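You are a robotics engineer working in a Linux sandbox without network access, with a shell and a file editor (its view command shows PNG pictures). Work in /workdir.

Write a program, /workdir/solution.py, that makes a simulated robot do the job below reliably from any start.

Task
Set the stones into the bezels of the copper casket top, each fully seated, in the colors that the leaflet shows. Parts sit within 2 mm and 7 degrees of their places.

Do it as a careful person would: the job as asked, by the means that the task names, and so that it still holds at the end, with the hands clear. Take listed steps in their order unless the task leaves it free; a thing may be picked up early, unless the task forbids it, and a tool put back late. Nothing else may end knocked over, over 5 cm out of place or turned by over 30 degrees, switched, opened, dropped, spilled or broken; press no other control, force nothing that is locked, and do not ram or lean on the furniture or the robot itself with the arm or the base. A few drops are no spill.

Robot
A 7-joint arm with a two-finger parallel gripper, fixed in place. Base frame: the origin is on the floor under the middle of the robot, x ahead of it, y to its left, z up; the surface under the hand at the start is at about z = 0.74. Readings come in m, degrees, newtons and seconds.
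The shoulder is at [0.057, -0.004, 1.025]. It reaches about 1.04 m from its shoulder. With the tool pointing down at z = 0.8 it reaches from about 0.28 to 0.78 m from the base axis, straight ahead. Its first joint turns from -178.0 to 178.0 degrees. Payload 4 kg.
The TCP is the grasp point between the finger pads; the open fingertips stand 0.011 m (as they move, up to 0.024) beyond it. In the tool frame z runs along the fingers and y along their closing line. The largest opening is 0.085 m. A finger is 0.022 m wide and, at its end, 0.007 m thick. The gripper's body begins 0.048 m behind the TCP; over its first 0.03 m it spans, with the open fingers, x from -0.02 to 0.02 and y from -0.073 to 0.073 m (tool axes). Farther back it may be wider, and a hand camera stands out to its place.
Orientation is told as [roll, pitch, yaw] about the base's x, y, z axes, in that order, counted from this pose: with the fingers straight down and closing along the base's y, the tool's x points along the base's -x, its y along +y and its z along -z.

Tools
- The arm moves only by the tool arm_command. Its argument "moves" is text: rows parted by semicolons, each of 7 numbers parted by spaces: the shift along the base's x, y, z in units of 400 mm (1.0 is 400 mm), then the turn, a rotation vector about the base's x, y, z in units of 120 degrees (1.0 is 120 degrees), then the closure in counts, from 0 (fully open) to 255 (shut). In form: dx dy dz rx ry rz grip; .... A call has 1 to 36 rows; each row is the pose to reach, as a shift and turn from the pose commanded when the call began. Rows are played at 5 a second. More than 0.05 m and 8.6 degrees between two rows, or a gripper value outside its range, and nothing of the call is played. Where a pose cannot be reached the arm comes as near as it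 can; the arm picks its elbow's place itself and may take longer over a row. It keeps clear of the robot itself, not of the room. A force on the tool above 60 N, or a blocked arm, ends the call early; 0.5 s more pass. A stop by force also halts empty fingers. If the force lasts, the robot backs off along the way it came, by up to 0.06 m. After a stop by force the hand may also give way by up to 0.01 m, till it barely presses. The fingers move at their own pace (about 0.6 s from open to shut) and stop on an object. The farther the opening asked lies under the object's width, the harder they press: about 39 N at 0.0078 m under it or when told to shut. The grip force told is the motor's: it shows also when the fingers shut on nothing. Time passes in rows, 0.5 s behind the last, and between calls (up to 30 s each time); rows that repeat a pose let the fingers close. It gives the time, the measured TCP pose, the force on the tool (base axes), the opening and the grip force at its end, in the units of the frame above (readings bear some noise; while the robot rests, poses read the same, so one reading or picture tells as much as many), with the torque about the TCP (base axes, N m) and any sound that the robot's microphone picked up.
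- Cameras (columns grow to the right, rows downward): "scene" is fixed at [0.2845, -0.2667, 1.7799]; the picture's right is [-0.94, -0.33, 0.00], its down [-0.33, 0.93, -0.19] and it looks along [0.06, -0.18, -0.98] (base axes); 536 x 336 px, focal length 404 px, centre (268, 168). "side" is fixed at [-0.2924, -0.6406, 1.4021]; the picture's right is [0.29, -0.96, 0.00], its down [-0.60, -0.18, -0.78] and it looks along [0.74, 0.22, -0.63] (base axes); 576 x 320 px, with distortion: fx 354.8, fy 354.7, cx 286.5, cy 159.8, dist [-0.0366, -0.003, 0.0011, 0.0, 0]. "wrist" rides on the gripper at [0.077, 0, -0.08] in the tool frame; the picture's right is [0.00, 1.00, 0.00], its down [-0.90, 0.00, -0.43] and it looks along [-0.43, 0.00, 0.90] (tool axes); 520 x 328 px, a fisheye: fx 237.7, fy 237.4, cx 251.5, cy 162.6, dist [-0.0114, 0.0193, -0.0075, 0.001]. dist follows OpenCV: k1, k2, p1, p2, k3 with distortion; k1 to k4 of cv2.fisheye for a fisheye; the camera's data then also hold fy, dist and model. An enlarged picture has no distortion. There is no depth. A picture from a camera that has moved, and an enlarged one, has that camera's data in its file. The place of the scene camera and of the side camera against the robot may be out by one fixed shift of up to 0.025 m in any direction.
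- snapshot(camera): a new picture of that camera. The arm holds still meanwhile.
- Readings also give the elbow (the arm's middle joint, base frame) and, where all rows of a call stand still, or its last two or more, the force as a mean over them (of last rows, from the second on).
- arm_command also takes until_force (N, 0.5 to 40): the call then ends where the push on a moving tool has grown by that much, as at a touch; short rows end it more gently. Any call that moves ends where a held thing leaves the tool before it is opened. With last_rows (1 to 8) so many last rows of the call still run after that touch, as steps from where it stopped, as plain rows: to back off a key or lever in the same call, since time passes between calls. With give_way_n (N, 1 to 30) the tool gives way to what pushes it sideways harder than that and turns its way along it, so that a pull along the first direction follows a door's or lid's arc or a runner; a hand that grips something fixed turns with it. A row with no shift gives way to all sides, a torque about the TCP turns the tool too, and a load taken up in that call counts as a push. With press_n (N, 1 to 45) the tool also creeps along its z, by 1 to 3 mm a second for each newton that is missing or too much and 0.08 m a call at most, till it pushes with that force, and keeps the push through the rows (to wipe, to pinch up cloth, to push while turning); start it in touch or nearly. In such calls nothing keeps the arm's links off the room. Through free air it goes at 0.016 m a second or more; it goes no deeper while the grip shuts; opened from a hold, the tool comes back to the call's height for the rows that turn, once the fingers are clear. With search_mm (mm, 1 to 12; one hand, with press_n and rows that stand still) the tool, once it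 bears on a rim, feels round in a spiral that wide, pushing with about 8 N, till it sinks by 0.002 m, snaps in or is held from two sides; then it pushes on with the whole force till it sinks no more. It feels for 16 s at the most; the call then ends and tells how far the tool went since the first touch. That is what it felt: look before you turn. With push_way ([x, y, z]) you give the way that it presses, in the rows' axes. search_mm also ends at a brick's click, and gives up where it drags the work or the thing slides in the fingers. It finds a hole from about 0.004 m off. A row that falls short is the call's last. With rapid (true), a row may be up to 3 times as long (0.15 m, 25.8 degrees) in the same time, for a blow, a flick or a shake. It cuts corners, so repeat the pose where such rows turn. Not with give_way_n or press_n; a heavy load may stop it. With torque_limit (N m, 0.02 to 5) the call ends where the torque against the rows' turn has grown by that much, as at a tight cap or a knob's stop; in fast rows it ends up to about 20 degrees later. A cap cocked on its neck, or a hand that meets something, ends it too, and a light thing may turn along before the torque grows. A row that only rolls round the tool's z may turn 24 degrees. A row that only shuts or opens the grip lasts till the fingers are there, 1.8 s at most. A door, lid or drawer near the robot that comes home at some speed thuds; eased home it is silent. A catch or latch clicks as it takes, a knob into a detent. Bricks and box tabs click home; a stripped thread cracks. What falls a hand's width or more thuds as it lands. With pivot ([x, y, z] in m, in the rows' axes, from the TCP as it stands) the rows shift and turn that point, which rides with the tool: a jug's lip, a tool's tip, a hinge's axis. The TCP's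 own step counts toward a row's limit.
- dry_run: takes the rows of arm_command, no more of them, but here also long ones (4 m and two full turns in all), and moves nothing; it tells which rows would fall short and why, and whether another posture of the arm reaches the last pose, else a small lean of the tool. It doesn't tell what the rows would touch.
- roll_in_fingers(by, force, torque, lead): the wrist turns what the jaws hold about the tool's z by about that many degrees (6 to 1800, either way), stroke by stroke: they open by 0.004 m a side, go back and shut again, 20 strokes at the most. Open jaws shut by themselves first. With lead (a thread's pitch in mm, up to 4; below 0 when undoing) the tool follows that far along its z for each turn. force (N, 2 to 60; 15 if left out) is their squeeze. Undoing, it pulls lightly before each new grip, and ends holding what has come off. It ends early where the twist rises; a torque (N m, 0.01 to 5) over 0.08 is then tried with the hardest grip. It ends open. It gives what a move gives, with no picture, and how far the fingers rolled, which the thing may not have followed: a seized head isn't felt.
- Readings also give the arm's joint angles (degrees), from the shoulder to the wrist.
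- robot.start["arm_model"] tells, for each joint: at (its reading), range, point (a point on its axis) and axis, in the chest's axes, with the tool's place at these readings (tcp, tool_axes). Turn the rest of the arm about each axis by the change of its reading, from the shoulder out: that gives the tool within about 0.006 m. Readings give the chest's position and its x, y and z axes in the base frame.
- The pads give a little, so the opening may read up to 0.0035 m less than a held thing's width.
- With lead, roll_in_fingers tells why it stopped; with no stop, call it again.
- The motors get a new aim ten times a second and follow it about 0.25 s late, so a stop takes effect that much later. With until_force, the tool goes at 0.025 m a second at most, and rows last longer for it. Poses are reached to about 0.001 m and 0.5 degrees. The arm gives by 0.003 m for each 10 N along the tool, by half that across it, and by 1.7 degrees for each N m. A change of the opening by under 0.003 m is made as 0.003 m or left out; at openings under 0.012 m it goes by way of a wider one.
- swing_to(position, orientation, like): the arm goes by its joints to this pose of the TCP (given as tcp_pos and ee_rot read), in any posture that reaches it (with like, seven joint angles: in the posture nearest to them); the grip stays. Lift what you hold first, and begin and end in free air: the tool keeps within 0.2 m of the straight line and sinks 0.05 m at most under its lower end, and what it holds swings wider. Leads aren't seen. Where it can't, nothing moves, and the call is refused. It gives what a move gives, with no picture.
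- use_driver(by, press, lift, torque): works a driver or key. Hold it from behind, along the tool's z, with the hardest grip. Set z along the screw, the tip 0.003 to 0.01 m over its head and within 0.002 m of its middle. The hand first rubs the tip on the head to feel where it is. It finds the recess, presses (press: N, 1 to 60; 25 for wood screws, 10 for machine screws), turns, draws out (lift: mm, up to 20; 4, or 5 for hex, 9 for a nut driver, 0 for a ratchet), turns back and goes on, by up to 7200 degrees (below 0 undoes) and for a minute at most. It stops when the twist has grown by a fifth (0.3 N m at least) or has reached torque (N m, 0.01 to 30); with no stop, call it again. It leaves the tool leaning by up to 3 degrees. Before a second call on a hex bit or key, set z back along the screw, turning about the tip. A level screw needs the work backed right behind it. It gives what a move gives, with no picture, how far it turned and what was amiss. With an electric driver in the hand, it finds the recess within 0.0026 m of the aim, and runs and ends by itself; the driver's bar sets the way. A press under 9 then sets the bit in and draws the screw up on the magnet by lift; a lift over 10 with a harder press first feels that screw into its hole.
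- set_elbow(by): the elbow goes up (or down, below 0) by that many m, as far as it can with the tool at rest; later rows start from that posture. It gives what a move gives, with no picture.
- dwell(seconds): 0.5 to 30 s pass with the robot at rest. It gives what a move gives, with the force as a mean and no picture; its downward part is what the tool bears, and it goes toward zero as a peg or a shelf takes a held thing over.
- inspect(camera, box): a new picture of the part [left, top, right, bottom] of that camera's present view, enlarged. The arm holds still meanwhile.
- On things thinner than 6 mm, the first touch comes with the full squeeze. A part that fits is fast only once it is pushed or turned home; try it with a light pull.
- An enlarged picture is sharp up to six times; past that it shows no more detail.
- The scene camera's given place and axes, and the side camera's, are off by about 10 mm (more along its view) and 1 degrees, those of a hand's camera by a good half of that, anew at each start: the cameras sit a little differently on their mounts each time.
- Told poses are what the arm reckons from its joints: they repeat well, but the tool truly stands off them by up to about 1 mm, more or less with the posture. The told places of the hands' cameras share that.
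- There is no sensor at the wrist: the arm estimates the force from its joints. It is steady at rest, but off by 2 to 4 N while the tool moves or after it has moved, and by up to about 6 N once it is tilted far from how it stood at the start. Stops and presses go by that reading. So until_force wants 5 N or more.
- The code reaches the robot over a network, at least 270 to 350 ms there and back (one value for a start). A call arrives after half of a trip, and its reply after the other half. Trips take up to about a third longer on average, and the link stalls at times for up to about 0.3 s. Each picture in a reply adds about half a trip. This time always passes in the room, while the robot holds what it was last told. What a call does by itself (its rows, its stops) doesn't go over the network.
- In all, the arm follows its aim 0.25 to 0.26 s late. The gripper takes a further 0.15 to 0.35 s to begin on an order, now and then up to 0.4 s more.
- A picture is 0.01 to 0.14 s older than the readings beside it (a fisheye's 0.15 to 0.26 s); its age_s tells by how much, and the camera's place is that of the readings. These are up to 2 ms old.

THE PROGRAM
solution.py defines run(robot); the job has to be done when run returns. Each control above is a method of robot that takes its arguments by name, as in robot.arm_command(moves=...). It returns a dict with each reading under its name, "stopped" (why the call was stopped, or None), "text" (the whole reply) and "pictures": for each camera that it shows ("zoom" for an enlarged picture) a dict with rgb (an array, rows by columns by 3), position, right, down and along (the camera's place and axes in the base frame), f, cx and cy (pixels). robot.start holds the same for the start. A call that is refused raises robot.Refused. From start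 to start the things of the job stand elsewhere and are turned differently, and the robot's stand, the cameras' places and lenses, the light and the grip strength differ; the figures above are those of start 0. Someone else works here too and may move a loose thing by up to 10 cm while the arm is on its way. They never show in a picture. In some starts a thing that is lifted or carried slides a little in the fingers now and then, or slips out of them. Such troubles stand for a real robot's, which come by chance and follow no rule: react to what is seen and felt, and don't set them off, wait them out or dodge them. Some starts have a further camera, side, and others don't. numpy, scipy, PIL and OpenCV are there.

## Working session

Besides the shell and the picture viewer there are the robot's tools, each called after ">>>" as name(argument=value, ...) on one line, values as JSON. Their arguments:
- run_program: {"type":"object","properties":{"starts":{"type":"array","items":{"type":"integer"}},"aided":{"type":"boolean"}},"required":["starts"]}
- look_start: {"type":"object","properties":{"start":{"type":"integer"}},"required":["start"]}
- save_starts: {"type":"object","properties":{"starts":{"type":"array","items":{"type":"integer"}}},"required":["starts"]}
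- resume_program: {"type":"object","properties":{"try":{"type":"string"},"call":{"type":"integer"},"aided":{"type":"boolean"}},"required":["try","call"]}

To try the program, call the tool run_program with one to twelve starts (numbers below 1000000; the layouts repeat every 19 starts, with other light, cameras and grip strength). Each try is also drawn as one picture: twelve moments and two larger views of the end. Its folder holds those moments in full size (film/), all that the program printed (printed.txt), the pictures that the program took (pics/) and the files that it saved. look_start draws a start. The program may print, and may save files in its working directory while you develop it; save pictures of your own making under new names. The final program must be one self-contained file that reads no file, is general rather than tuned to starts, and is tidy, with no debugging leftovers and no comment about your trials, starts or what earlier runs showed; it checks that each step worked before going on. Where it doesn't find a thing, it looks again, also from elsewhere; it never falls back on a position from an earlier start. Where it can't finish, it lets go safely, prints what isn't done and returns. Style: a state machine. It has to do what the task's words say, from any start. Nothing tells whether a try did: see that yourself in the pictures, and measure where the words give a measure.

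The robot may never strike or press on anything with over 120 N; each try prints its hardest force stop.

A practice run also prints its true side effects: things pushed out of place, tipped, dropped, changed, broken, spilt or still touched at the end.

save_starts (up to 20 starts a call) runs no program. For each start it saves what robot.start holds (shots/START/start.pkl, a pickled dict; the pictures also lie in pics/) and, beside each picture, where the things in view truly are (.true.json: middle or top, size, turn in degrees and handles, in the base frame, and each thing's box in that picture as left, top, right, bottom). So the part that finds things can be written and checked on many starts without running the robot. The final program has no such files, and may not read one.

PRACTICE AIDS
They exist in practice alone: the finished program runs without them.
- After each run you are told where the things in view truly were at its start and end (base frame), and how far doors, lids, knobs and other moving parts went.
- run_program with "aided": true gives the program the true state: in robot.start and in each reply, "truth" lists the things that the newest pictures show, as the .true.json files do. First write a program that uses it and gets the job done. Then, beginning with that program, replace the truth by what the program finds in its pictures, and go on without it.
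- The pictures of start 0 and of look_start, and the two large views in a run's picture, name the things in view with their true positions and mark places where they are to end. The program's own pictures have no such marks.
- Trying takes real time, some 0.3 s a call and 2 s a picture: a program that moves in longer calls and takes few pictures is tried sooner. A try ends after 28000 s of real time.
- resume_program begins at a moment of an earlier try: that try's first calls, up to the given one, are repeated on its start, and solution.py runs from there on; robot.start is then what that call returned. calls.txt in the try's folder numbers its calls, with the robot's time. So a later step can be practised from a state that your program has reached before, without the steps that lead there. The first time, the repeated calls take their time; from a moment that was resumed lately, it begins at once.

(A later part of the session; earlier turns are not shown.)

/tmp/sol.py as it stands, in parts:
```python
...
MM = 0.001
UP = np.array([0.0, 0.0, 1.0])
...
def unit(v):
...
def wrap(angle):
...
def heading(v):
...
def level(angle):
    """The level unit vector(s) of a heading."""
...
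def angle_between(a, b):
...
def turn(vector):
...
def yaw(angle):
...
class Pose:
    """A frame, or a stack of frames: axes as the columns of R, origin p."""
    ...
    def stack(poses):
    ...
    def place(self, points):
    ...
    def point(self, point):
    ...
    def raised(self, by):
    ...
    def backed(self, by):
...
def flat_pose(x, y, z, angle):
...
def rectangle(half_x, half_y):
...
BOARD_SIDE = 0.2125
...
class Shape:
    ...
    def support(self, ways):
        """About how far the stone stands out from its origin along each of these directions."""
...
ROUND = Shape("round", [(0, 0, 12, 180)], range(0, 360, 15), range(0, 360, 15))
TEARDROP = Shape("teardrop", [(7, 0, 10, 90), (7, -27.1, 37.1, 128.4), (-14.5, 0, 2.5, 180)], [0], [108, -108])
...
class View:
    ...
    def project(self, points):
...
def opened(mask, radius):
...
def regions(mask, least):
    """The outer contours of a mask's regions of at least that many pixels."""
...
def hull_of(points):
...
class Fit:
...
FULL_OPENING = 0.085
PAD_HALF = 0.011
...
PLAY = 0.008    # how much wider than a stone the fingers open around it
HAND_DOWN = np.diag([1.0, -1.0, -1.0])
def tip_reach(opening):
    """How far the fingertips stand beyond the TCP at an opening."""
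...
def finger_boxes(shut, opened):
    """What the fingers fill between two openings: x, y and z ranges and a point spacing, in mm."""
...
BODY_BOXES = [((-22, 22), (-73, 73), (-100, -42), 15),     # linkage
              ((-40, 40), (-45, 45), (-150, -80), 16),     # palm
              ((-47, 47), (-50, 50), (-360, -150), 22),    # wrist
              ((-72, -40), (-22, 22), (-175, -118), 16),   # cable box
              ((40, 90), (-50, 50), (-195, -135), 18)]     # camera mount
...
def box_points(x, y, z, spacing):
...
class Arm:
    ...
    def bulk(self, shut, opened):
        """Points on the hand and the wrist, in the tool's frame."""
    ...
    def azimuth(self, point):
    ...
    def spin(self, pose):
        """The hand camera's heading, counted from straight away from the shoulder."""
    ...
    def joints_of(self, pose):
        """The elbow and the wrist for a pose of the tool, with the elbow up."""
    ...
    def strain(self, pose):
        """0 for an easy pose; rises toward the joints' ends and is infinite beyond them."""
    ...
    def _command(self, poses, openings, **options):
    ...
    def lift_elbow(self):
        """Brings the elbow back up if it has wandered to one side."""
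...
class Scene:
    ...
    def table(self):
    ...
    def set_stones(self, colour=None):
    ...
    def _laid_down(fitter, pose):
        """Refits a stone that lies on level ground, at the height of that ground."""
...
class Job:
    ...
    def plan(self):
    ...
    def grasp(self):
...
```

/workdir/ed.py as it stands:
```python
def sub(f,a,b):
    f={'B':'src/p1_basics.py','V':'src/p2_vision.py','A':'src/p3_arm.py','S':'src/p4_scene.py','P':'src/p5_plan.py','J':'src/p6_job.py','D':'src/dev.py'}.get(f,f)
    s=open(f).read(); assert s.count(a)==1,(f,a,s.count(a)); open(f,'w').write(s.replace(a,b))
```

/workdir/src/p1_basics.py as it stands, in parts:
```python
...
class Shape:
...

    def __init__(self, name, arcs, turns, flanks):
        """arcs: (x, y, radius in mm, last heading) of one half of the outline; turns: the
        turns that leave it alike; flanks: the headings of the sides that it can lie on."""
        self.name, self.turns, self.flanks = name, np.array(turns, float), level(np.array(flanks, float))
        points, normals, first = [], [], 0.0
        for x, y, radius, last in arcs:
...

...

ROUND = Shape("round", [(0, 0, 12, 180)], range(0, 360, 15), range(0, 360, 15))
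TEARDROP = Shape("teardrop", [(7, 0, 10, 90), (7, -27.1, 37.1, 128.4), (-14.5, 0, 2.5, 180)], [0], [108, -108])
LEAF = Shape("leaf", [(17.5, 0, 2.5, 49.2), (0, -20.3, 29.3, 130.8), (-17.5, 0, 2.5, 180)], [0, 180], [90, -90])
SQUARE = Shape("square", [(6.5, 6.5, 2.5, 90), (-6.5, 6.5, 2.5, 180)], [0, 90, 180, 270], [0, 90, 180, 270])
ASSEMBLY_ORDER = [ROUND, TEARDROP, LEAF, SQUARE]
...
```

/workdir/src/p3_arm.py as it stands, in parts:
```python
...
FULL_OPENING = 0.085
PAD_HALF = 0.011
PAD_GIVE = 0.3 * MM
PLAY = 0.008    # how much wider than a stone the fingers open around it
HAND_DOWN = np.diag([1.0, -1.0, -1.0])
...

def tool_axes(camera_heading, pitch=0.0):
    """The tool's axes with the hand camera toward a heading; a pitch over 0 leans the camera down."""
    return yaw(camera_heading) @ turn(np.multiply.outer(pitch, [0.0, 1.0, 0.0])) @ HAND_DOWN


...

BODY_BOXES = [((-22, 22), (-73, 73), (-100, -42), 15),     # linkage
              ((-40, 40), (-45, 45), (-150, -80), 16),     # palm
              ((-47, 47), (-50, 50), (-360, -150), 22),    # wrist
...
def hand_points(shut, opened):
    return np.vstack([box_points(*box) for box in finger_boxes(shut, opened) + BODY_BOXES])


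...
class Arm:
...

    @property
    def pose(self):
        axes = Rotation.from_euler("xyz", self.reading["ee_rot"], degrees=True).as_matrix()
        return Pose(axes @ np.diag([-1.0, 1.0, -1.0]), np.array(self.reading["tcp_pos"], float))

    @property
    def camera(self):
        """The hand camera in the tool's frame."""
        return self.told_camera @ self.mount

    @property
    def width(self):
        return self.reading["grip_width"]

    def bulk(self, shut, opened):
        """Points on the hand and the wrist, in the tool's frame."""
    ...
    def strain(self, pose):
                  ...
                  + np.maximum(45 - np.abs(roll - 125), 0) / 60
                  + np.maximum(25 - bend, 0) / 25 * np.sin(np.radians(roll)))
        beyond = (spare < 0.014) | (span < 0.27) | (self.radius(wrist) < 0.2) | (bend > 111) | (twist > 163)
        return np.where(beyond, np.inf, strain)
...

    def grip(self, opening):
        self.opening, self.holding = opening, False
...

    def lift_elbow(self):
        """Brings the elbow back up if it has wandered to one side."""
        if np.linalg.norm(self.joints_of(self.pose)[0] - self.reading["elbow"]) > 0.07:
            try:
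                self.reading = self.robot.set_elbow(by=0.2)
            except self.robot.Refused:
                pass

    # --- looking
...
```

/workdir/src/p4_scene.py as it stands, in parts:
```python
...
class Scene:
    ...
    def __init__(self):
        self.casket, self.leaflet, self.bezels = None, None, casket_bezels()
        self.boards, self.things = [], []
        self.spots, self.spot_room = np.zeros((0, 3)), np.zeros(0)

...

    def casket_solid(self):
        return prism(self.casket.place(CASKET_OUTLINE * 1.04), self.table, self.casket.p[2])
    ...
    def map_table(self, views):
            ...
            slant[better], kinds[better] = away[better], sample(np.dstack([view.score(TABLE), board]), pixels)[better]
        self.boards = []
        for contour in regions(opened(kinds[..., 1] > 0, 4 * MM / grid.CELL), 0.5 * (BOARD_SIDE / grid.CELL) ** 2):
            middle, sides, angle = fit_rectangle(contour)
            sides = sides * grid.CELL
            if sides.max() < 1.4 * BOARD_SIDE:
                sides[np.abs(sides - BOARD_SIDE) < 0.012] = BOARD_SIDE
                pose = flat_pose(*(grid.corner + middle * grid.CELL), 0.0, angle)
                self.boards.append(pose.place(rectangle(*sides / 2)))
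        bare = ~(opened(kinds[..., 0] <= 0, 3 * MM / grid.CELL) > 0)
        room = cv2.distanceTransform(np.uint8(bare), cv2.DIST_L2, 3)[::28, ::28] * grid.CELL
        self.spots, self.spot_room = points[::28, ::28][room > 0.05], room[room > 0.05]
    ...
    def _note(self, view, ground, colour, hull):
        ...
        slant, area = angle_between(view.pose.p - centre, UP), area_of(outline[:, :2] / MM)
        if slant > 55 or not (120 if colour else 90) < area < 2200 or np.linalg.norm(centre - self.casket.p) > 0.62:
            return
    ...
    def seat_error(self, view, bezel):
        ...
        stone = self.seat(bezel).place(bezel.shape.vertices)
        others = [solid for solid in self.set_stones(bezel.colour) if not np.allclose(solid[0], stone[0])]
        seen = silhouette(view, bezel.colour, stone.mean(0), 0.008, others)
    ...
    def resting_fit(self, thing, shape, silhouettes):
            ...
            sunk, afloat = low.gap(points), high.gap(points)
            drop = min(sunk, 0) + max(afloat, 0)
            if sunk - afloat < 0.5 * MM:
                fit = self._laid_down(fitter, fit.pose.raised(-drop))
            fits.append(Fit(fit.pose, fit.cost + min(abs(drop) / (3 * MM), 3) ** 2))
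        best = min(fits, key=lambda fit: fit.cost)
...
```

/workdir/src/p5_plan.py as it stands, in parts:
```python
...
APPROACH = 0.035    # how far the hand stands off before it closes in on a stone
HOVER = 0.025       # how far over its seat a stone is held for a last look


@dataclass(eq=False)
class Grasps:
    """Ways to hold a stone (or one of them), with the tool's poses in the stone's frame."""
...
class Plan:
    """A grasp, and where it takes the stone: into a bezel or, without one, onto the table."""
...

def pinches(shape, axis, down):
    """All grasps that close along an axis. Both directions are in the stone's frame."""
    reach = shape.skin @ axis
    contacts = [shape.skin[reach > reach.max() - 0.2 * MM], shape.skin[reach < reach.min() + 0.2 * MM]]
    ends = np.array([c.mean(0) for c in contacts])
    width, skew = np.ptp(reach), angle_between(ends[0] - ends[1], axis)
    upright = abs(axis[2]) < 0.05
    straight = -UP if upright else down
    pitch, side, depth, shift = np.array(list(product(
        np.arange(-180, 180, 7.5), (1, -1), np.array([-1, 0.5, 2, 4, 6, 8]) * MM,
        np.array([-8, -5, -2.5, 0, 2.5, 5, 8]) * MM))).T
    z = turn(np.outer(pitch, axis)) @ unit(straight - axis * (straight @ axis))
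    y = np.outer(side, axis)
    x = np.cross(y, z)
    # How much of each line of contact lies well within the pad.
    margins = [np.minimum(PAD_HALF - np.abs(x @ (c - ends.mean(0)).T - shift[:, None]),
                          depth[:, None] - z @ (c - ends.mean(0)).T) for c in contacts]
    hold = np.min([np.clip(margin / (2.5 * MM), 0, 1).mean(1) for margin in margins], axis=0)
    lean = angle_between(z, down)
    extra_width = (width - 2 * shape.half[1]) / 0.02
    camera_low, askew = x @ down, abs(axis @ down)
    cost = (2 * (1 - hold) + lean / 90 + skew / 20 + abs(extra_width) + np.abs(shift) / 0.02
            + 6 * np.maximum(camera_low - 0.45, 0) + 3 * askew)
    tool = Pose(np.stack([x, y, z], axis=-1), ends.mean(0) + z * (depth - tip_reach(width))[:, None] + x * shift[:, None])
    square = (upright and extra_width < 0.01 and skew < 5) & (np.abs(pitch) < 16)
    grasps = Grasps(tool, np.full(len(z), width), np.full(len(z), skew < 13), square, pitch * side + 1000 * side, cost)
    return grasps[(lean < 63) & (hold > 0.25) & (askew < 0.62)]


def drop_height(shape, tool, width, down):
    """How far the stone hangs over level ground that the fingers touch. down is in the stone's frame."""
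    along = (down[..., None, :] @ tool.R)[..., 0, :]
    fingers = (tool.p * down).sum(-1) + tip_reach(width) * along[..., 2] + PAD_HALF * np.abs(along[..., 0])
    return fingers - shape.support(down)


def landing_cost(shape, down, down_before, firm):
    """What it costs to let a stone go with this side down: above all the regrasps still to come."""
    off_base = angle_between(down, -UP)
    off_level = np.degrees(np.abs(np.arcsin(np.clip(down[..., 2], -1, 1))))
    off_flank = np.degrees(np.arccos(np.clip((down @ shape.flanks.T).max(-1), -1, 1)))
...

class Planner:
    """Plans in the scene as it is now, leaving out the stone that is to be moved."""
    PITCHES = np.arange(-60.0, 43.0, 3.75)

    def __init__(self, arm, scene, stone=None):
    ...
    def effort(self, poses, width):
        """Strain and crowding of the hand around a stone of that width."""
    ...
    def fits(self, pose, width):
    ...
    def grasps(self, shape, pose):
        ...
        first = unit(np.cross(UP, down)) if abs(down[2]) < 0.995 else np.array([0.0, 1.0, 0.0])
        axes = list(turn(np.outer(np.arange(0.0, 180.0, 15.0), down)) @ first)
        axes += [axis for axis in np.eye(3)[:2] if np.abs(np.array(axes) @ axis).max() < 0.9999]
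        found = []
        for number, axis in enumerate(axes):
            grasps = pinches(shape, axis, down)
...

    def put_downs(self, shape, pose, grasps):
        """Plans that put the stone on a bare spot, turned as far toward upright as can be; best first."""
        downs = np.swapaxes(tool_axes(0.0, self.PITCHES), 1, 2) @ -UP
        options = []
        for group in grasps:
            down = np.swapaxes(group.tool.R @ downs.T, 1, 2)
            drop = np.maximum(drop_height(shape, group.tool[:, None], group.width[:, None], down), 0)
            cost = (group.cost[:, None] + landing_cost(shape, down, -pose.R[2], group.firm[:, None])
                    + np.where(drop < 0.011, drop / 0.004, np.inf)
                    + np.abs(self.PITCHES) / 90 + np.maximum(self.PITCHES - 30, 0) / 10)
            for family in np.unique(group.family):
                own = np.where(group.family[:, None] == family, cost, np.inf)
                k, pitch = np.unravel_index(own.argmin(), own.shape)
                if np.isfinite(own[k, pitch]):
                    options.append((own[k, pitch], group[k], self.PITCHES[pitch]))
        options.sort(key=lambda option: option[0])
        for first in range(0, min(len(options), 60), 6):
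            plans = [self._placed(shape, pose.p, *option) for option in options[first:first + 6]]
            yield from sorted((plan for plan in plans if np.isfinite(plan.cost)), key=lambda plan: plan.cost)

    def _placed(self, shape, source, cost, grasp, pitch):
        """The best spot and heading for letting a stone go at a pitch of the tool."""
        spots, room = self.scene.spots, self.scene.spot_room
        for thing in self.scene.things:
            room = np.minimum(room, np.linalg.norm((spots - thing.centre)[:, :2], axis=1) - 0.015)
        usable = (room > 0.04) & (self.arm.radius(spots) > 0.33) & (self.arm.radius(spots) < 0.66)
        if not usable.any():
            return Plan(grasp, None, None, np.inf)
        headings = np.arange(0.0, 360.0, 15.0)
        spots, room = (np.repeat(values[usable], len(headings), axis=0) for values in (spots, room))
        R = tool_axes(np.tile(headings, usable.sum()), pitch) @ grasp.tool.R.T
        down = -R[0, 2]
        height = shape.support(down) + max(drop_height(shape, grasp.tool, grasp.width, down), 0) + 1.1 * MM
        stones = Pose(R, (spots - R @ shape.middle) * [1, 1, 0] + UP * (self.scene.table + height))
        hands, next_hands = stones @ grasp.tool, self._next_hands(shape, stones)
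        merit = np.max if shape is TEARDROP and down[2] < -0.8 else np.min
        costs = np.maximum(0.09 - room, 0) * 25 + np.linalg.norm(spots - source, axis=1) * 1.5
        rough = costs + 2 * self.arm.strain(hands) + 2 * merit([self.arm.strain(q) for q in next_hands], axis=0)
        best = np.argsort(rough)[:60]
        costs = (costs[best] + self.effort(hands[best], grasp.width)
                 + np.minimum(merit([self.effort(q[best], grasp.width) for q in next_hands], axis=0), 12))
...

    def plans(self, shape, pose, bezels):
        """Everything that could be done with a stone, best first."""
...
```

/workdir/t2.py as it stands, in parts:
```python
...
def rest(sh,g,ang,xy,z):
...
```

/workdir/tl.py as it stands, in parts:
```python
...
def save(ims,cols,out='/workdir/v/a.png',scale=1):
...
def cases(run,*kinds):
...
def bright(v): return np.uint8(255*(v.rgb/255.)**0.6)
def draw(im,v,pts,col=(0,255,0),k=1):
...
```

```bash
cd /workdir && cat > q.py <<'E'
exec(open('tl.py').read())
ims=[]
for run in ('009_start5','009_start10'):
    C=list(cases(run,'survey','look')); k=next(i for i,x in enumerate(C) if x[0]['kind']=='look'); j=C[k][1]; sc=j.scene
    for c,_,v in C[:k][::2]:
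        im=bright(v)
        for b in sc.boards: draw(im,v,b+UP*(sc.table+0.009),(0,0,255))
        for t in sc.things:
            if not t.colour: cv2.circle(im,tuple(np.int32(v.project(t.centre))),12,(255,0,0),1)
        ims.append(im)
save(ims,3,scale=0.85)
E
python3 q.py
```

```text
(no output)
```

View /workdir/v/a.png

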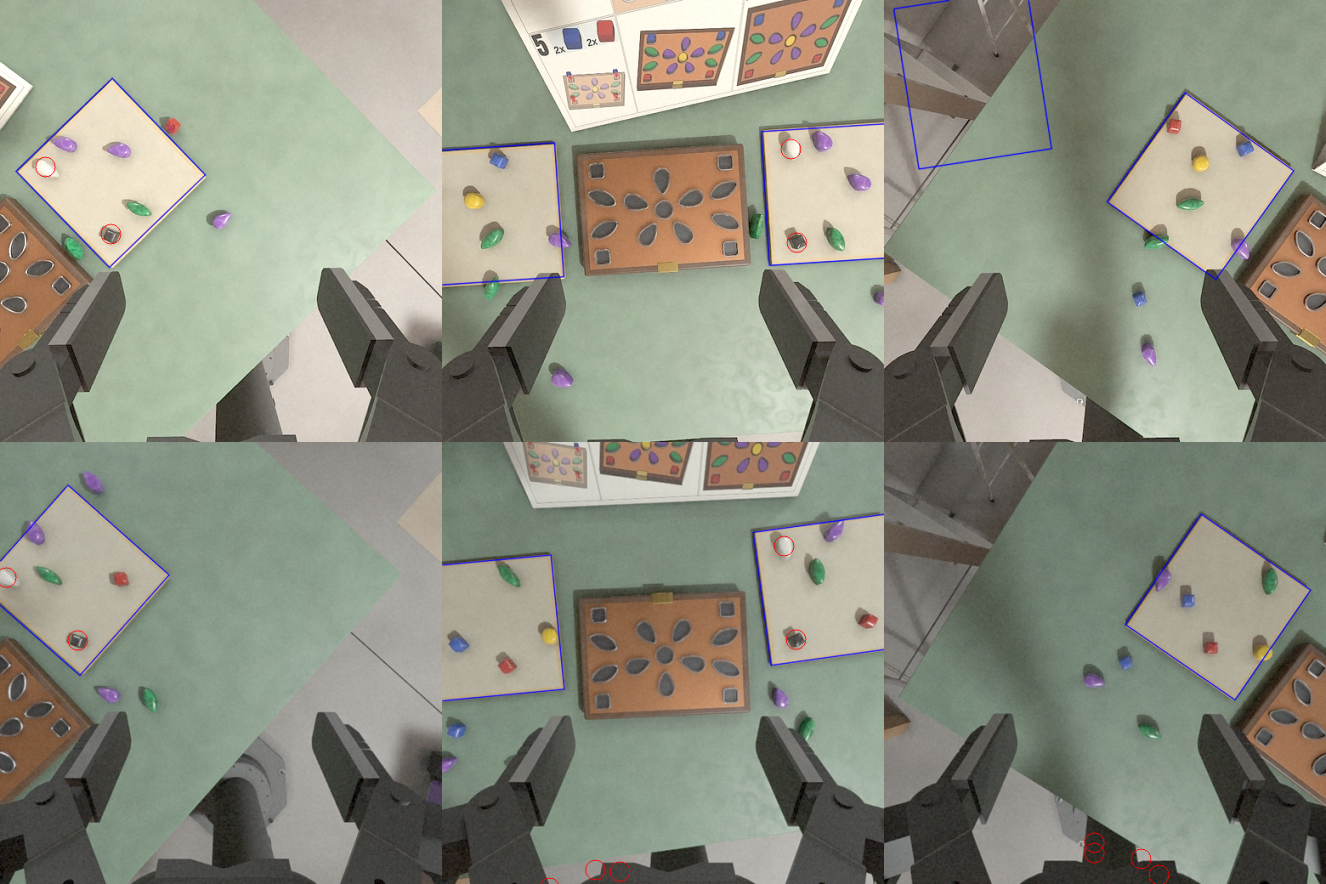

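```bash
cd /workdir && cp -r src src_009 && python3 - <<'E'
from ed import sub
# ---- shapes
sub('B','''    def __init__(self, name, arcs, turns, flanks):
        """arcs: (x, y, radius in mm, last heading) of one half of the outline; turns: the
        turns that leave it alike; flanks: the headings of the sides that it can lie on."""
        self.name, self.turns, self.flanks = name, np.array(turns, float), level(np.array(flanks, float))''',
'''    def __init__(self, name, arcs, turns, holds):
        """arcs: (x, y, radius in mm, last heading) of one half of the outline; turns: the turns
        that leave it alike; holds: the headings along which the fingers hold its wall steady."""
        self.name, self.turns, self.holds = name, np.array(turns, float), level(np.array(holds, float))''')
sub('B','range(0, 360, 15), range(0, 360, 15))','range(0, 360, 15), range(0, 180, 15))')
sub('B','[0], [108, -108])','[0], [90])')
sub('B','[0, 180], [90, -90])','[0, 180], [82, 98])')
sub('B','[0, 90, 180, 270], [0, 90, 180, 270])','[0, 90, 180, 270], [0, 90])')
# ---- hand
sub('A','''def tool_axes(camera_heading, pitch=0.0):
    """The tool's axes with the hand camera toward a heading; a pitch over 0 leans the camera down."""
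    return yaw(camera_heading) @ turn(np.multiply.outer(pitch, [0.0, 1.0, 0.0])) @ HAND_DOWN''',
'''def tool_axes(camera_heading, pitch=0.0, roll=0.0):
    """The tool's axes with the hand camera toward a heading. A pitch over 0 leans the camera down;
    a roll puts one finger lower than the other."""
    about_x, about_y = (turn(np.multiply.outer(angle, axis)) for angle, axis in zip((roll, pitch), np.eye(3)))
    return yaw(camera_heading) @ about_x @ about_y @ HAND_DOWN''')
sub('A','''BODY_BOXES = [((-22, 22), (-73, 73), (-100, -42), 15),     # linkage
              ((-40, 40), (-45, 45), (-150, -80), 16),     # palm''','''BODY_BOXES = [((-40, 40), (-45, 45), (-150, -80), 16),     # palm''')
sub('A','''    return np.vstack([box_points(*box) for box in finger_boxes(shut, opened) + BODY_BOXES])''',
'''    span = 64 + 9 * opened / FULL_OPENING
    linkage = ((-22, 22), (-span, span), (-100, -46), 15)
    return np.vstack([box_points(*box) for box in finger_boxes(shut, opened) + [linkage] + BODY_BOXES])''')
sub('A','''PAD_HALF = 0.011
''','''PAD_HALF = 0.011
PAD_THICKNESS = 0.007
''')
sub('A','''                  + np.maximum(25 - bend, 0) / 25 * np.sin(np.radians(roll)))''',
'''                  + np.maximum(25 - bend, 0) / 25 * np.sin(np.radians(roll))
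                  + np.maximum(np.abs(self.azimuth(wrist)) - 125, 0) / 20)''')
sub('A','''    def lift_elbow(self):
        """Brings the elbow back up if it has wandered to one side."""
        if np.linalg.norm(self.joints_of(self.pose)[0] - self.reading["elbow"]) > 0.07:
            try:
                self.reading = self.robot.set_elbow(by=0.2)
            except self.robot.Refused:
                pass
''','''    @property
    def crooked(self):
        """Whether the elbow has wandered far to one side."""
        return abs(self.reading["joint angles"][2]) > 60

    def straighten(self):
        """Swings the arm into its plain posture, elbow up. The hand must be high over the table."""
        plain = [float(self.azimuth(self.pose.p)), 15.0, 0.0, 95.0, 0.0, 45.0, float(self.spin(self.pose))]
        try:
            self.reading = self.robot.swing_to(
                position=list(self.reading["tcp_pos"]), orientation=list(self.reading["ee_rot"]), like=plain)
            self.commanded = self.pose
        except self.robot.Refused:
            pass
''')
sub('A','''    def grip(self, opening):''','''    def wriggle(self, radius, force):
        """Presses down, feeling round in a spiral until the held stone sinks in."""
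        self._command([self.pose] * 2, repeat(self.opening), press_n=force, search_mm=radius / MM, push_way=[0, 0, -1])
        self.commanded = self.pose

    def grip(self, opening):''')
# ---- scene
sub('S','''        self.boards, self.things = [], []
''','''        self.top, self.boards, self.things = None, [], []
''')
sub('S','''    def casket_solid(self):''','''    def on_table(self, point):
        return cv2.pointPolygonTest(self.top, tuple(point[:2] / MM), True) > -15

    def casket_solid(self):''')
sub('S','''        self.boards = []
        for contour in regions(opened(kinds[..., 1] > 0''','''        bare = opened(kinds[..., 0] <= 0, 3 * MM / grid.CELL) == 0
        top = np.vstack(regions(opened(bare, 0.015 / grid.CELL), (0.15 / grid.CELL) ** 2) or [np.zeros((1, 2))])
        self.top, self.boards = np.float32((grid.corner + hull_of(top) * grid.CELL) / MM), []
        for contour in regions(opened(kinds[..., 1] > 0''')
sub('S','''            sides = sides * grid.CELL
            if sides.max() < 1.4 * BOARD_SIDE:
                sides[np.abs(sides - BOARD_SIDE) < 0.012] = BOARD_SIDE
                pose = flat_pose(*(grid.corner + middle * grid.CELL), 0.0, angle)
                self.boards.append(pose.place(rectangle(*sides / 2)))
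        bare = ~(opened(kinds[..., 0] <= 0, 3 * MM / grid.CELL) > 0)
''','''            pose, sides = flat_pose(*(grid.corner + middle * grid.CELL), 0.0, angle), sides * grid.CELL
            if sides.max() < 1.4 * BOARD_SIDE and self.on_table(pose.p):
                sides[np.abs(sides - BOARD_SIDE) < 0.012] = BOARD_SIDE
                self.boards.append(pose.place(rectangle(*sides / 2)))
''')
sub('S','''or np.linalg.norm(centre - self.casket.p) > 0.62:''','''or not self.on_table(centre):''')
sub('S','''for solid in self.set_stones(bezel.colour) if not np.allclose''','''for solid in self.set_stones() if not np.allclose''')
sub('S','''            drop = min(sunk, 0) + max(afloat, 0)
            if sunk - afloat < 0.5 * MM:
                fit = self._laid_down(fitter, fit.pose.raised(-drop))
            fits.append(Fit(fit.pose, fit.cost + min(abs(drop) / (3 * MM), 3) ** 2))''',
'''            drop, unsteady = min(sunk, 0) + max(afloat, 0), False
            if sunk - afloat < 0.5 * MM:
                fit = self._laid_down(fitter, fit.pose.raised(-drop))
                unsteady = 12 < angle_between(fit.pose.R[:, 2], UP) < 70
            fits.append(Fit(fit.pose, fit.cost + min(abs(drop) / (3 * MM), 3) ** 2 + unsteady))''')
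# ---- planning
s=open('src/p5_plan.py').read(); a=s.index('def pinches'); b=s.index('class Planner')
s=s[:a]+'''def pinches(shape, axis, down):
    """All grasps that close along an axis. Both directions are in the stone's frame."""
    reach = shape.skin @ axis
    contacts = [shape.skin[reach > reach.max() - 0.2 * MM], shape.skin[reach < reach.min() + 0.2 * MM]]
    across = np.abs(shape.holds @ axis).max() > ALIGNED or (shape is ROUND and abs(axis[2]) < 0.03)
    lengthwise, upended = abs(axis[0]) > ALIGNED and not across, abs(axis[2]) > ALIGNED
    if upended:
        crown = max(contacts, key=lambda c: c[0, 2])
        contacts = [crown, crown * [1, 1, 0]]
    firm, width, middle = across or lengthwise or upended, np.ptp(reach), np.mean([c.mean(0) for c in contacts], axis=0)
    straight = -UP if across else down
    pitch, side, depth, shift = np.array(list(product(
        np.arange(-180, 180, 7.5), (1, -1), np.array([-1, 1, 2.5, 4, 6, 8]) * MM,
        np.array([-8, -5, -2.5, 0, 2.5, 5, 8]) * MM))).T
    z = turn(np.outer(pitch, axis)) @ unit(straight - axis * (straight @ axis))
    y = np.outer(side, axis)
    x = np.cross(y, z)
    # How much of each patch of contact lies well within its pad.
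    margins = [np.minimum(PAD_HALF - np.abs(x @ (c - middle).T - shift[:, None]), depth[:, None] - z @ (c - middle).T)
               for c in contacts]
    hold = np.min([np.clip(margin / (2.5 * MM), 0, 1).mean(1) for margin in margins], axis=0)
    lean, askew = angle_between(z, down), abs(axis @ down)
    # Between its ends a stone is held only just; near that line it jumps out of the fingers.
    extra_width = max(width - 2 * shape.half[1], 0)
    risk = 2.5 if lengthwise else 0.0 if firm else 1.0 + extra_width / 0.006
    cost = (2 * (1 - hold) + lean / 90 + risk + np.abs(shift) / 0.02 + 6 * np.maximum(x @ down - 0.45, 0) + 3 * askew)
    tool = Pose(np.stack([x, y, z], axis=-1), middle + z * (depth - tip_reach(width))[:, None] + x * shift[:, None])
    grasps = Grasps(tool, np.full(len(z), width), np.full(len(z), firm), across & (np.abs(pitch) < 16),
                    pitch * side + 1000 * side, cost)
    return grasps[(lean < 63) & (hold > (0.45 if lengthwise else 0.25)) & (askew < 0.62) & (firm or extra_width < 0.012)]


def drop_height(shape, tool, width, down):
    """How far the stone hangs over level ground that the fingers touch. down is in the stone's frame."""
    along = (down[..., None, :] @ tool.R)[..., 0, :]
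    fingers = ((tool.p * down).sum(-1) + PAD_HALF * np.abs(along[..., 0])
               + (width / 2 + PAD_THICKNESS) * np.abs(along[..., 1]) + tip_reach(width) * along[..., 2])
    return fingers - shape.support(down)


def landing_cost(shape, down, down_before, firm):
    """What it costs to let a stone go with this side down: above all the regrasps still to come."""
    tilt, turned = angle_between(down, -UP), angle_between(down, down_before)
    fall = np.maximum(shape.support(down) - down @ shape.middle - shape.half[1], 0)
    cost = np.min([np.where(tilt < 43, 10 + tilt / 10, np.inf),
                   np.where(np.abs(tilt - 90) < 22, 20 + np.abs(tilt - 90) / 5 + fall / 0.005, np.inf),
                   np.where(turned < 9, 30.0, np.inf)], axis=0)
    return np.where(firm | (turned < 27), cost, np.inf)


'''+s[b:]
open('src/p5_plan.py','w').write(s)
sub('P','''HOVER = 0.025       # how far over its seat a stone is held for a last look
''','''HOVER = 0.025       # how far over its seat a stone is held for a last look
ALIGNED = np.cos(np.radians(1.0))
''')
sub('P','''    PITCHES = np.arange(-60.0, 43.0, 3.75)
''','''    # The tool's pitch and roll for letting a stone go, and how far the stone may then fall.
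    RELEASES = np.array([(pitch, 0.0, 0.011) for pitch in np.arange(-60.0, 43.0, 3.75)]
                        + [(pitch, side * roll, drop) for pitch in (-15.0, -7.5, 0.0, 7.5, 15.0) for side in (1, -1)
                           for roll, drop in ((25.0, 0.006), (50.0, 0.0015))])
''')
sub('P','''        axes = list(turn(np.outer(np.arange(0.0, 180.0, 15.0), down)) @ first)
        axes += [axis for axis in np.eye(3)[:2] if np.abs(np.array(axes) @ axis).max() < 0.9999]
        found = []
''','''        axes, found = [], []
        for axis in chain(shape.holds, np.eye(3)[::2], turn(np.outer(np.arange(0.0, 180.0, 15.0), down)) @ first):
            if abs(axis @ down) < 0.62 and all(abs(axis @ other) < 0.995 for other in axes):
                axes.append(axis)
''')
s=open('src/p5_plan.py').read(); a=s.index('    def put_downs'); b=s.index('    def plans')
s=s[:a]+'''    def put_downs(self, shape, pose, grasps):
        """Plans that put the stone on a bare spot, turned as far toward upright as can be; best first."""
        pitch, roll, most_drop = self.RELEASES.T
        releases, down_before, options = tool_axes(0.0, pitch, roll), -pose.R[2], []
        for group in grasps:
            down = np.swapaxes(group.tool.R @ -releases[:, 2].T, 1, 2)
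            drop = np.maximum(drop_height(shape, group.tool[:, None], group.width[:, None], down), 0)
            # Let go from a rolled hand, a stone topples as it should only over the edge that it lay on.
            steady = (roll == 0) | (np.abs(wrap(heading(down) - heading(down_before))) < 9)
            cost = (group.cost[:, None] + landing_cost(shape, down, down_before, group.firm[:, None])
                    + np.where(steady & (drop < most_drop), drop / 0.004, np.inf)
                    + np.hypot(pitch, roll) / 90 + np.maximum(pitch - 30, 0) / 10)
            for family in np.unique(group.family):
                own = np.where(group.family[:, None] == family, cost, np.inf)
                k, release = np.unravel_index(own.argmin(), own.shape)
                if np.isfinite(own[k, release]):
                    options.append((own[k, release], group[k], releases[release]))
        options.sort(key=lambda option: option[0])
        for first in range(0, min(len(options), 60), 6):
            plans = [self._placed(shape, pose.p, *option) for option in options[first:first + 6]]
            yield from sorted((plan for plan in plans if np.isfinite(plan.cost)), key=lambda plan: plan.cost)

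    def _placed(self, shape, source, cost, grasp, release):
        """The best spot and heading for letting a stone go with the tool leaning as in release."""
        spots, room = self.scene.spots, self.scene.spot_room
        for thing in self.scene.things:
            room = np.minimum(room, np.linalg.norm((spots - thing.centre)[:, :2], axis=1) - 0.015)
        radius, away = self.arm.radius(spots), np.linalg.norm(spots - self.scene.casket.p, axis=1)
        usable = (room > 0.04) & (radius > 0.33) & (radius < 0.66) & (away < 0.5)
        if not usable.any():
            return Plan(grasp, None, None, np.inf)
        headings = np.arange(0.0, 360.0, 15.0)
        spots, room, away = (np.repeat(values[usable], len(headings), axis=0) for values in (spots, room, away))
        R = yaw(np.tile(headings, usable.sum())) @ release @ grasp.tool.R.T
        down, hand = -R[0, 2], grasp.tool.place(self.arm.bulk(grasp.width, grasp.width + PLAY))
        height = max(shape.support(down), (hand @ down).max()) + 1.1 * MM
        stones = Pose(R, (spots - R @ shape.middle) * [1, 1, 0] + UP * (self.scene.table + height))
        hands, next_hands = stones @ grasp.tool, self._next_hands(shape, stones)
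        merit = np.max if shape is TEARDROP and down[2] < -0.7 else np.min
        costs = np.maximum(0.09 - room, 0) * 25 + np.linalg.norm(spots - source, axis=1) + away
        rough = costs + 2 * self.arm.strain(hands) + 2 * merit([self.arm.strain(q) for q in next_hands], axis=0)
        best = np.argsort(rough)[:60]
        costs = (costs[best] + self.effort(hands[best], grasp.width)
                 + np.minimum(merit([self.effort(q[best], 0.02) for q in next_hands], axis=0), 12))
        return Plan(grasp, stones[best[costs.argmin()]], None, cost + costs.min())

    def _next_hands(self, shape, stones):
        """Where the hand would go to take these stones up again, once they have come to rest."""
        length, up = stones.R[..., 0], stones.R[..., 2]
        if abs(up[0, 2]) < 0.5:
            ways = [tool_axes(heading(up) + angle) for angle in (90, -90)]
        else:
            ways = [tool_axes(heading(length) + angle, 0.0 if up[0, 2] > 0 else -52.0) for angle in (0, 180)]
        middle = stones.point(shape.middle) * [1, 1, 0] + UP * (self.scene.table + 0.013)
        return [Pose(R, middle).backed(tip_reach(0.02) - 2 * MM) for R in ways]

'''+s[b:]
open('src/p5_plan.py','w').write(s)
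E
cat t2.py
```

```text
exec(open('tl.py').read())
SH={'yellow':ROUND,'purple':TEARDROP,'green':LEAF,'red':SQUARE,'blue':SQUARE}
def scene_of(s):
    L=load(f'007_start{s}'); a=Arm(Fake(L[0][2])); a.mount=Pose(turn(MOUNT[s][1]),np.array(MOUNT[s][0])*MM); V=[]
    for r in L:
        if r[0]=='arm_command': a.reading=r[2]
        if r[0]=='inspect': v=View(r[2]['pictures']['zoom'],a.mount); v.hand=v.cover(a.solids(),2); V.append(v)
    sc=Scene(); sc.casket=match_casket(V[0],sc.bezels,0.7658)[0]
    for v in (V[0],V[5]):
        for pl,holes in copper_plates(v,8):
            c=read_panel(v,pl,sc.bezels)
            if c and sc.leaflet is None:
                sc.leaflet=leaflet_foot(v,v.hit(centroid(pl),0.8),sc.table,sc.casket.p)
                for b,x in zip(sc.bezels,c): b.colour=x
    sc.map_table(V[:5])
    for v in V[:5]: sc.observe(v)
    return a,sc,truths(L)
def rest(sh,g,ang,xy,z):
    R=yaw(ang)@turn(swing(g,-UP)); P=Pose(R,np.r_[xy,0.]); P=P.shifted(-R@sh.middle*[1,1,0]); return P.raised(z-P.place(sh.vertices)[:,2].min())
def settle(sh,P,z):
    g=-P.R[2]; c=np.vstack([-UP,UP,sh.flanks,[.719,0,.695],[-.719,0,.695],[0,.719,.695],[0,-.719,.695]][:(None if sh is SQUARE else 3)]); n=c[np.argmax(c@g)]
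    R=turn(swing(P.R@n,-UP))@P.R; Q=Pose(R,P.point(sh.middle)-R@sh.middle); return Q.raised(z-Q.place(sh.vertices)[:,2].min())
def solve(a,sc,th,sh,P,show=True):
    out=[]
    for step in range(5):
        t=time.time(); pl=Planner(a,sc,th); got=None
        for n,p in enumerate(pl.plans(sh,P,[b for b in sc.bezels if b.colour==th.colour])):
            if pl.whole_way(sh,P,p) is not None: got=p; break
        if got is None: out.append('NONE'); break
        G=P@got.grasp.tool; H=got.goal@got.grasp.tool
        sg=lambda Q: angle_between(Q.R[:,2],-UP)*(-1 if Q.R[2,0]>0 else 1)
        out.append('[%d %.1fs c%.1f w%.0f pick %.0f/%.0f %s]'%(n,time.time()-t,got.cost,got.grasp.width*1000,sg(G),a.spin(G),'SET' if got.bezel else 'put %.0f/%.0f r%.2f tilt %.0f drop %.1f'%(sg(H),a.spin(H),a.radius(H.p),angle_between(got.goal.R[:,2],UP),(got.goal.place(sh.vertices)[:,2].min()-sc.table)*1000)))
        if got.bezel: break
        P=settle(sh,got.goal,sc.table)
    return out
if __name__=='__main__':
  for s in (13,):
    a,sc,T=scene_of(s)
    for th in sc.things:
        if not th.colour: continue
        t=min(T,key=lambda t:np.linalg.norm(t['centre']-th.centre)); sh=SH[th.colour]; z=0.749 if t['centre'][2]>0.755 else 0.74
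        g={0:-UP,90:sh.flanks[0],180:UP,134:np.array([0,.719,.695])}.get(t['tilt'],-UP)
        print(s,th.colour,'r%.2f'%a.radius(th.centre),t['tilt'],*solve(a,sc,th,sh,rest(sh,g,t['yaw'],t['centre'][:2],z)))
```

```bash
cd /workdir && cat build.sh && wc -l src/*.py && cat src/p1_basics.py
```

```text
#!/bin/bash
# build.sh exp FILE | dev | final
case $1 in
 exp) cat src/p1_basics.py src/p2_vision.py src/p3_arm.py expbase.py $2 src/dev.py > solution.py;;
 dev) cat src/p[0-9]_*.py src/dev.py > solution.py;;
 final) cat src/p[0-9]_*.py > solution.py;;
esac
python3 -m py_compile solution.py
   75 src/dev.py
  232 src/p1_basics.py
  398 src/p2_vision.py
  268 src/p3_arm.py
  244 src/p4_scene.py
  278 src/p5_plan.py
  455 src/p6_job.py
 1950 total
"""Sets the cabochons into the bezels of the casket top, in the colours that the leaflet shows.

Lengths are metres and angles degrees unless a name or a comment says otherwise.
"""
from dataclasses import dataclass, replace
from functools import cached_property, lru_cache
from itertools import chain, combinations, product, repeat

import cv2
import numpy as np
from scipy.optimize import least_squares
from scipy.spatial.transform import Rotation

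MM = 0.001
UP = np.array([0.0, 0.0, 1.0])


# ---------------------------------------------------------------- geometry

def unit(v):
    return v / np.maximum(np.linalg.norm(v, axis=-1, keepdims=True), 1e-12)


def wrap(angle):
    return (angle + 180.0) % 360.0 - 180.0


def heading(v):
    return np.degrees(np.arctan2(v[..., 1], v[..., 0]))


def level(angle):
    """The level unit vector(s) of a heading."""
    a = np.radians(angle)
    return np.stack([np.cos(a), np.sin(a), np.zeros_like(a)], axis=-1)


def angle_between(a, b):
    return np.degrees(np.arccos(np.clip((unit(a) * unit(b)).sum(-1), -1.0, 1.0)))


def angle_about(a, b, axis):
    """The signed angle from a to b, both at right angles to the axis."""
    return np.degrees(np.arctan2((np.cross(a, b) * axis).sum(-1), (a * b).sum(-1)))


def turn(vector):
    return Rotation.from_rotvec(vector, degrees=True).as_matrix()


def turn_vector(matrix):
    return Rotation.from_matrix(matrix).as_rotvec(degrees=True)


def yaw(angle):
    return turn(np.multiply.outer(angle, UP))


def swing(a, b):
    """The rotation vector of the shortest turn that takes direction a to direction b."""
    axis = np.cross(a, b)
    axis = axis + 1e-9 * np.cross(a, [0.6, 0.8, 0.0])
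    return unit(axis) * angle_between(a, b)[..., None]


@dataclass(eq=False)
class Pose:
    """A frame, or a stack of frames: axes as the columns of R, origin p."""
    R: np.ndarray
    p: np.ndarray

    def __matmul__(self, other):
        return Pose(self.R @ other.R, (self.R @ other.p[..., None])[..., 0] + self.p)

    def __getitem__(self, index):
        return Pose(self.R[index], self.p[index])

    @staticmethod
    def stack(poses):
        return Pose(np.array([q.R for q in poses]), np.array([q.p for q in poses]))

    def inverse(self):
        back = np.swapaxes(self.R, -1, -2)
        return Pose(back, -(back @ self.p[..., None])[..., 0])

    def place(self, points):
        return points @ np.swapaxes(self.R, -1, -2) + self.p[..., None, :]

    def local(self, points):
        return (points - self.p) @ self.R

    def point(self, point):
        return self.R @ point + self.p

    def shifted(self, by):
        return Pose(self.R, self.p + by)

    def raised(self, by):
        return self.shifted(np.multiply.outer(by, UP))

    def backed(self, by):
        return self.shifted(-by * self.R[..., 2])


def flat_pose(x, y, z, angle):
    return Pose(yaw(angle), np.array([x, y, z]))


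def rectangle(half_x, half_y):
    return np.array([[half_x, half_y, 0], [-half_x, half_y, 0], [-half_x, -half_y, 0], [half_x, -half_y, 0]])


def prism(outline, low, high):
    return np.vstack([outline * [1, 1, 0] + UP * z for z in (low, high)])


ORIGIN = flat_pose(0.0, 0.0, 0.0, 0.0)


# ---------------------------------------------------------------- the parts

STONE_HEIGHT = 17.0 * MM
WALL_HEIGHT = 12.2 * MM
CHAMFER = 1.2 * MM
RIM_WIDTH = 3.1 * MM
BEZEL_DEPTH = 4.7 * MM
RIM_HEIGHT = 25.8 * MM
CASKET_OUTLINE = rectangle(0.130, 0.096)
CLASP_OUTLINE = rectangle(0.02, 0.01) - [0, 0.094, 0]
BOARD_SIDE = 0.2125
BOARD_HEIGHT = 9.0 * MM
LEAFLET_HEIGHT = 0.275
LEAFLET_LEAN = 25.0


class Shape:
    """A cabochon: an upright wall under a dome. Its origin is the middle of its flat base."""

    def __init__(self, name, arcs, turns, holds):
        """arcs: (x, y, radius in mm, last heading) of one half of the outline; turns: the turns
        that leave it alike; holds: the headings along which the fingers hold its wall steady."""
        self.name, self.turns, self.holds = name, np.array(turns, float), level(np.array(holds, float))
        points, normals, first = [], [], 0.0
        for x, y, radius, last in arcs:
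            ways = level(np.linspace(first, last, int((last - first) / 9) + 2))
            points.append((np.array([x, y, 0.0]) + radius * ways) * MM)
            normals.append(ways)
            first = last
        self.outline, self.normals = (np.vstack([half, half[::-1] * [1, -1, 1]])
                                      for half in (np.vstack(points), np.vstack(normals)))
        self.half = self.outline.max(0)[:2]
        self.vertices = self._rings(self.outline, self.normals, 2)
        self.skin = np.vstack([self._rings(*self.evenly(96), 9)] + [k * self.evenly(96)[0] for k in (0.3, 0.6)])
        self.middle = UP * STONE_HEIGHT / 2

    @staticmethod
    def _rings(outline, normals, wall_rings):
        rings = [outline - CHAMFER * normals]
        rings += [outline + UP * z for z in np.linspace(CHAMFER, WALL_HEIGHT, wall_rings)]
        rings += [outline * np.cos(a) + UP * (WALL_HEIGHT + (STONE_HEIGHT - WALL_HEIGHT) * np.sin(a))
                  for a in np.radians([20, 38, 55, 76])]
        return np.vstack(rings)

    def evenly(self, count):
        """Evenly spaced points of the outline, with their normals."""
        run = np.r_[0, np.cumsum(np.linalg.norm(np.diff(self.outline, axis=0), axis=1))]
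        at = np.linspace(0, run[-1], count, endpoint=False)
        points, normals = (np.stack([np.interp(at, run, c) for c in rows.T], axis=1)
                           for rows in (self.outline, self.normals))
        return points, unit(normals)

    @cached_property
    def _support_table(self):
        rise = np.radians(np.arange(-90, 91, 2))[:, None, None]
        ways = np.cos(rise) * level(np.arange(-180.0, 181.0, 2)) + np.sin(rise) * UP
        return np.array([(row @ self.vertices.T).max(1) for row in ways])

    def support(self, ways):
        """About how far the stone stands out from its origin along each of these directions."""
        row = np.rint(np.degrees(np.arcsin(np.clip(ways[..., 2], -1, 1))) / 2).astype(int) + 45
        return self._support_table[row, np.rint(heading(ways) / 2).astype(int) + 90]

    def mismatch(self, a, b):
        """The angle between two orientations, not counting turns that leave the stone alike."""
        if self is ROUND:
            return angle_between(a[..., 2], b[..., 2])
        traces = [(a * (b @ yaw(t))).sum((-1, -2)) for t in self.turns]
        return np.degrees(np.arccos(np.clip((np.max(traces, axis=0) - 1) / 2, -1, 1)))


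ROUND = Shape("round", [(0, 0, 12, 180)], range(0, 360, 15), range(0, 180, 15))
TEARDROP = Shape("teardrop", [(7, 0, 10, 90), (7, -27.1, 37.1, 128.4), (-14.5, 0, 2.5, 180)], [0], [90])
LEAF = Shape("leaf", [(17.5, 0, 2.5, 49.2), (0, -20.3, 29.3, 130.8), (-17.5, 0, 2.5, 180)], [0, 180], [82, 98])
SQUARE = Shape("square", [(6.5, 6.5, 2.5, 90), (-6.5, 6.5, 2.5, 180)], [0, 90, 180, 270], [0, 90])
ASSEMBLY_ORDER = [ROUND, TEARDROP, LEAF, SQUARE]


@dataclass(eq=False)
class Bezel:
    """A place of the casket top. The casket's frame lies in the middle of the rims' top faces."""
    shape: Shape
    pose: Pose
    colour: str = ""
    filled: bool = False

    @cached_property
    def rim(self):
        points, normals = self.shape.evenly(48)
        return self.pose.place(points + RIM_WIDTH * normals), normals @ self.pose.R.T

    @cached_property
    def centroid(self):
        return np.append(centroid(self.rim[0][:, :2] / MM) * MM, 0.0)

    @property
    def seat(self):
        return self.pose.raised(-BEZEL_DEPTH)


def centroid(polygon):
    m = cv2.moments(np.float32(polygon))
    return np.array([m["m10"], m["m01"]]) / m["m00"] if m["m00"] else np.mean(polygon, axis=0)


def casket_bezels():
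    corners = [(1, 1), (-1, 1), (1, -1), (-1, -1)]
    return ([Bezel(ROUND, ORIGIN)]
            + [Bezel(TEARDROP, Pose(yaw(a), 0.0441 * level(a))) for a in 90.0 + 72 * np.arange(5)]
            + [Bezel(LEAF, flat_pose(0.09315 * i, 0.02405 * j, 0, 24.5 * i * j)) for i, j in corners]
            + [Bezel(SQUARE, flat_pose(0.0981 * i, 0.0661 * j, 0, 0)) for i, j in corners])
```

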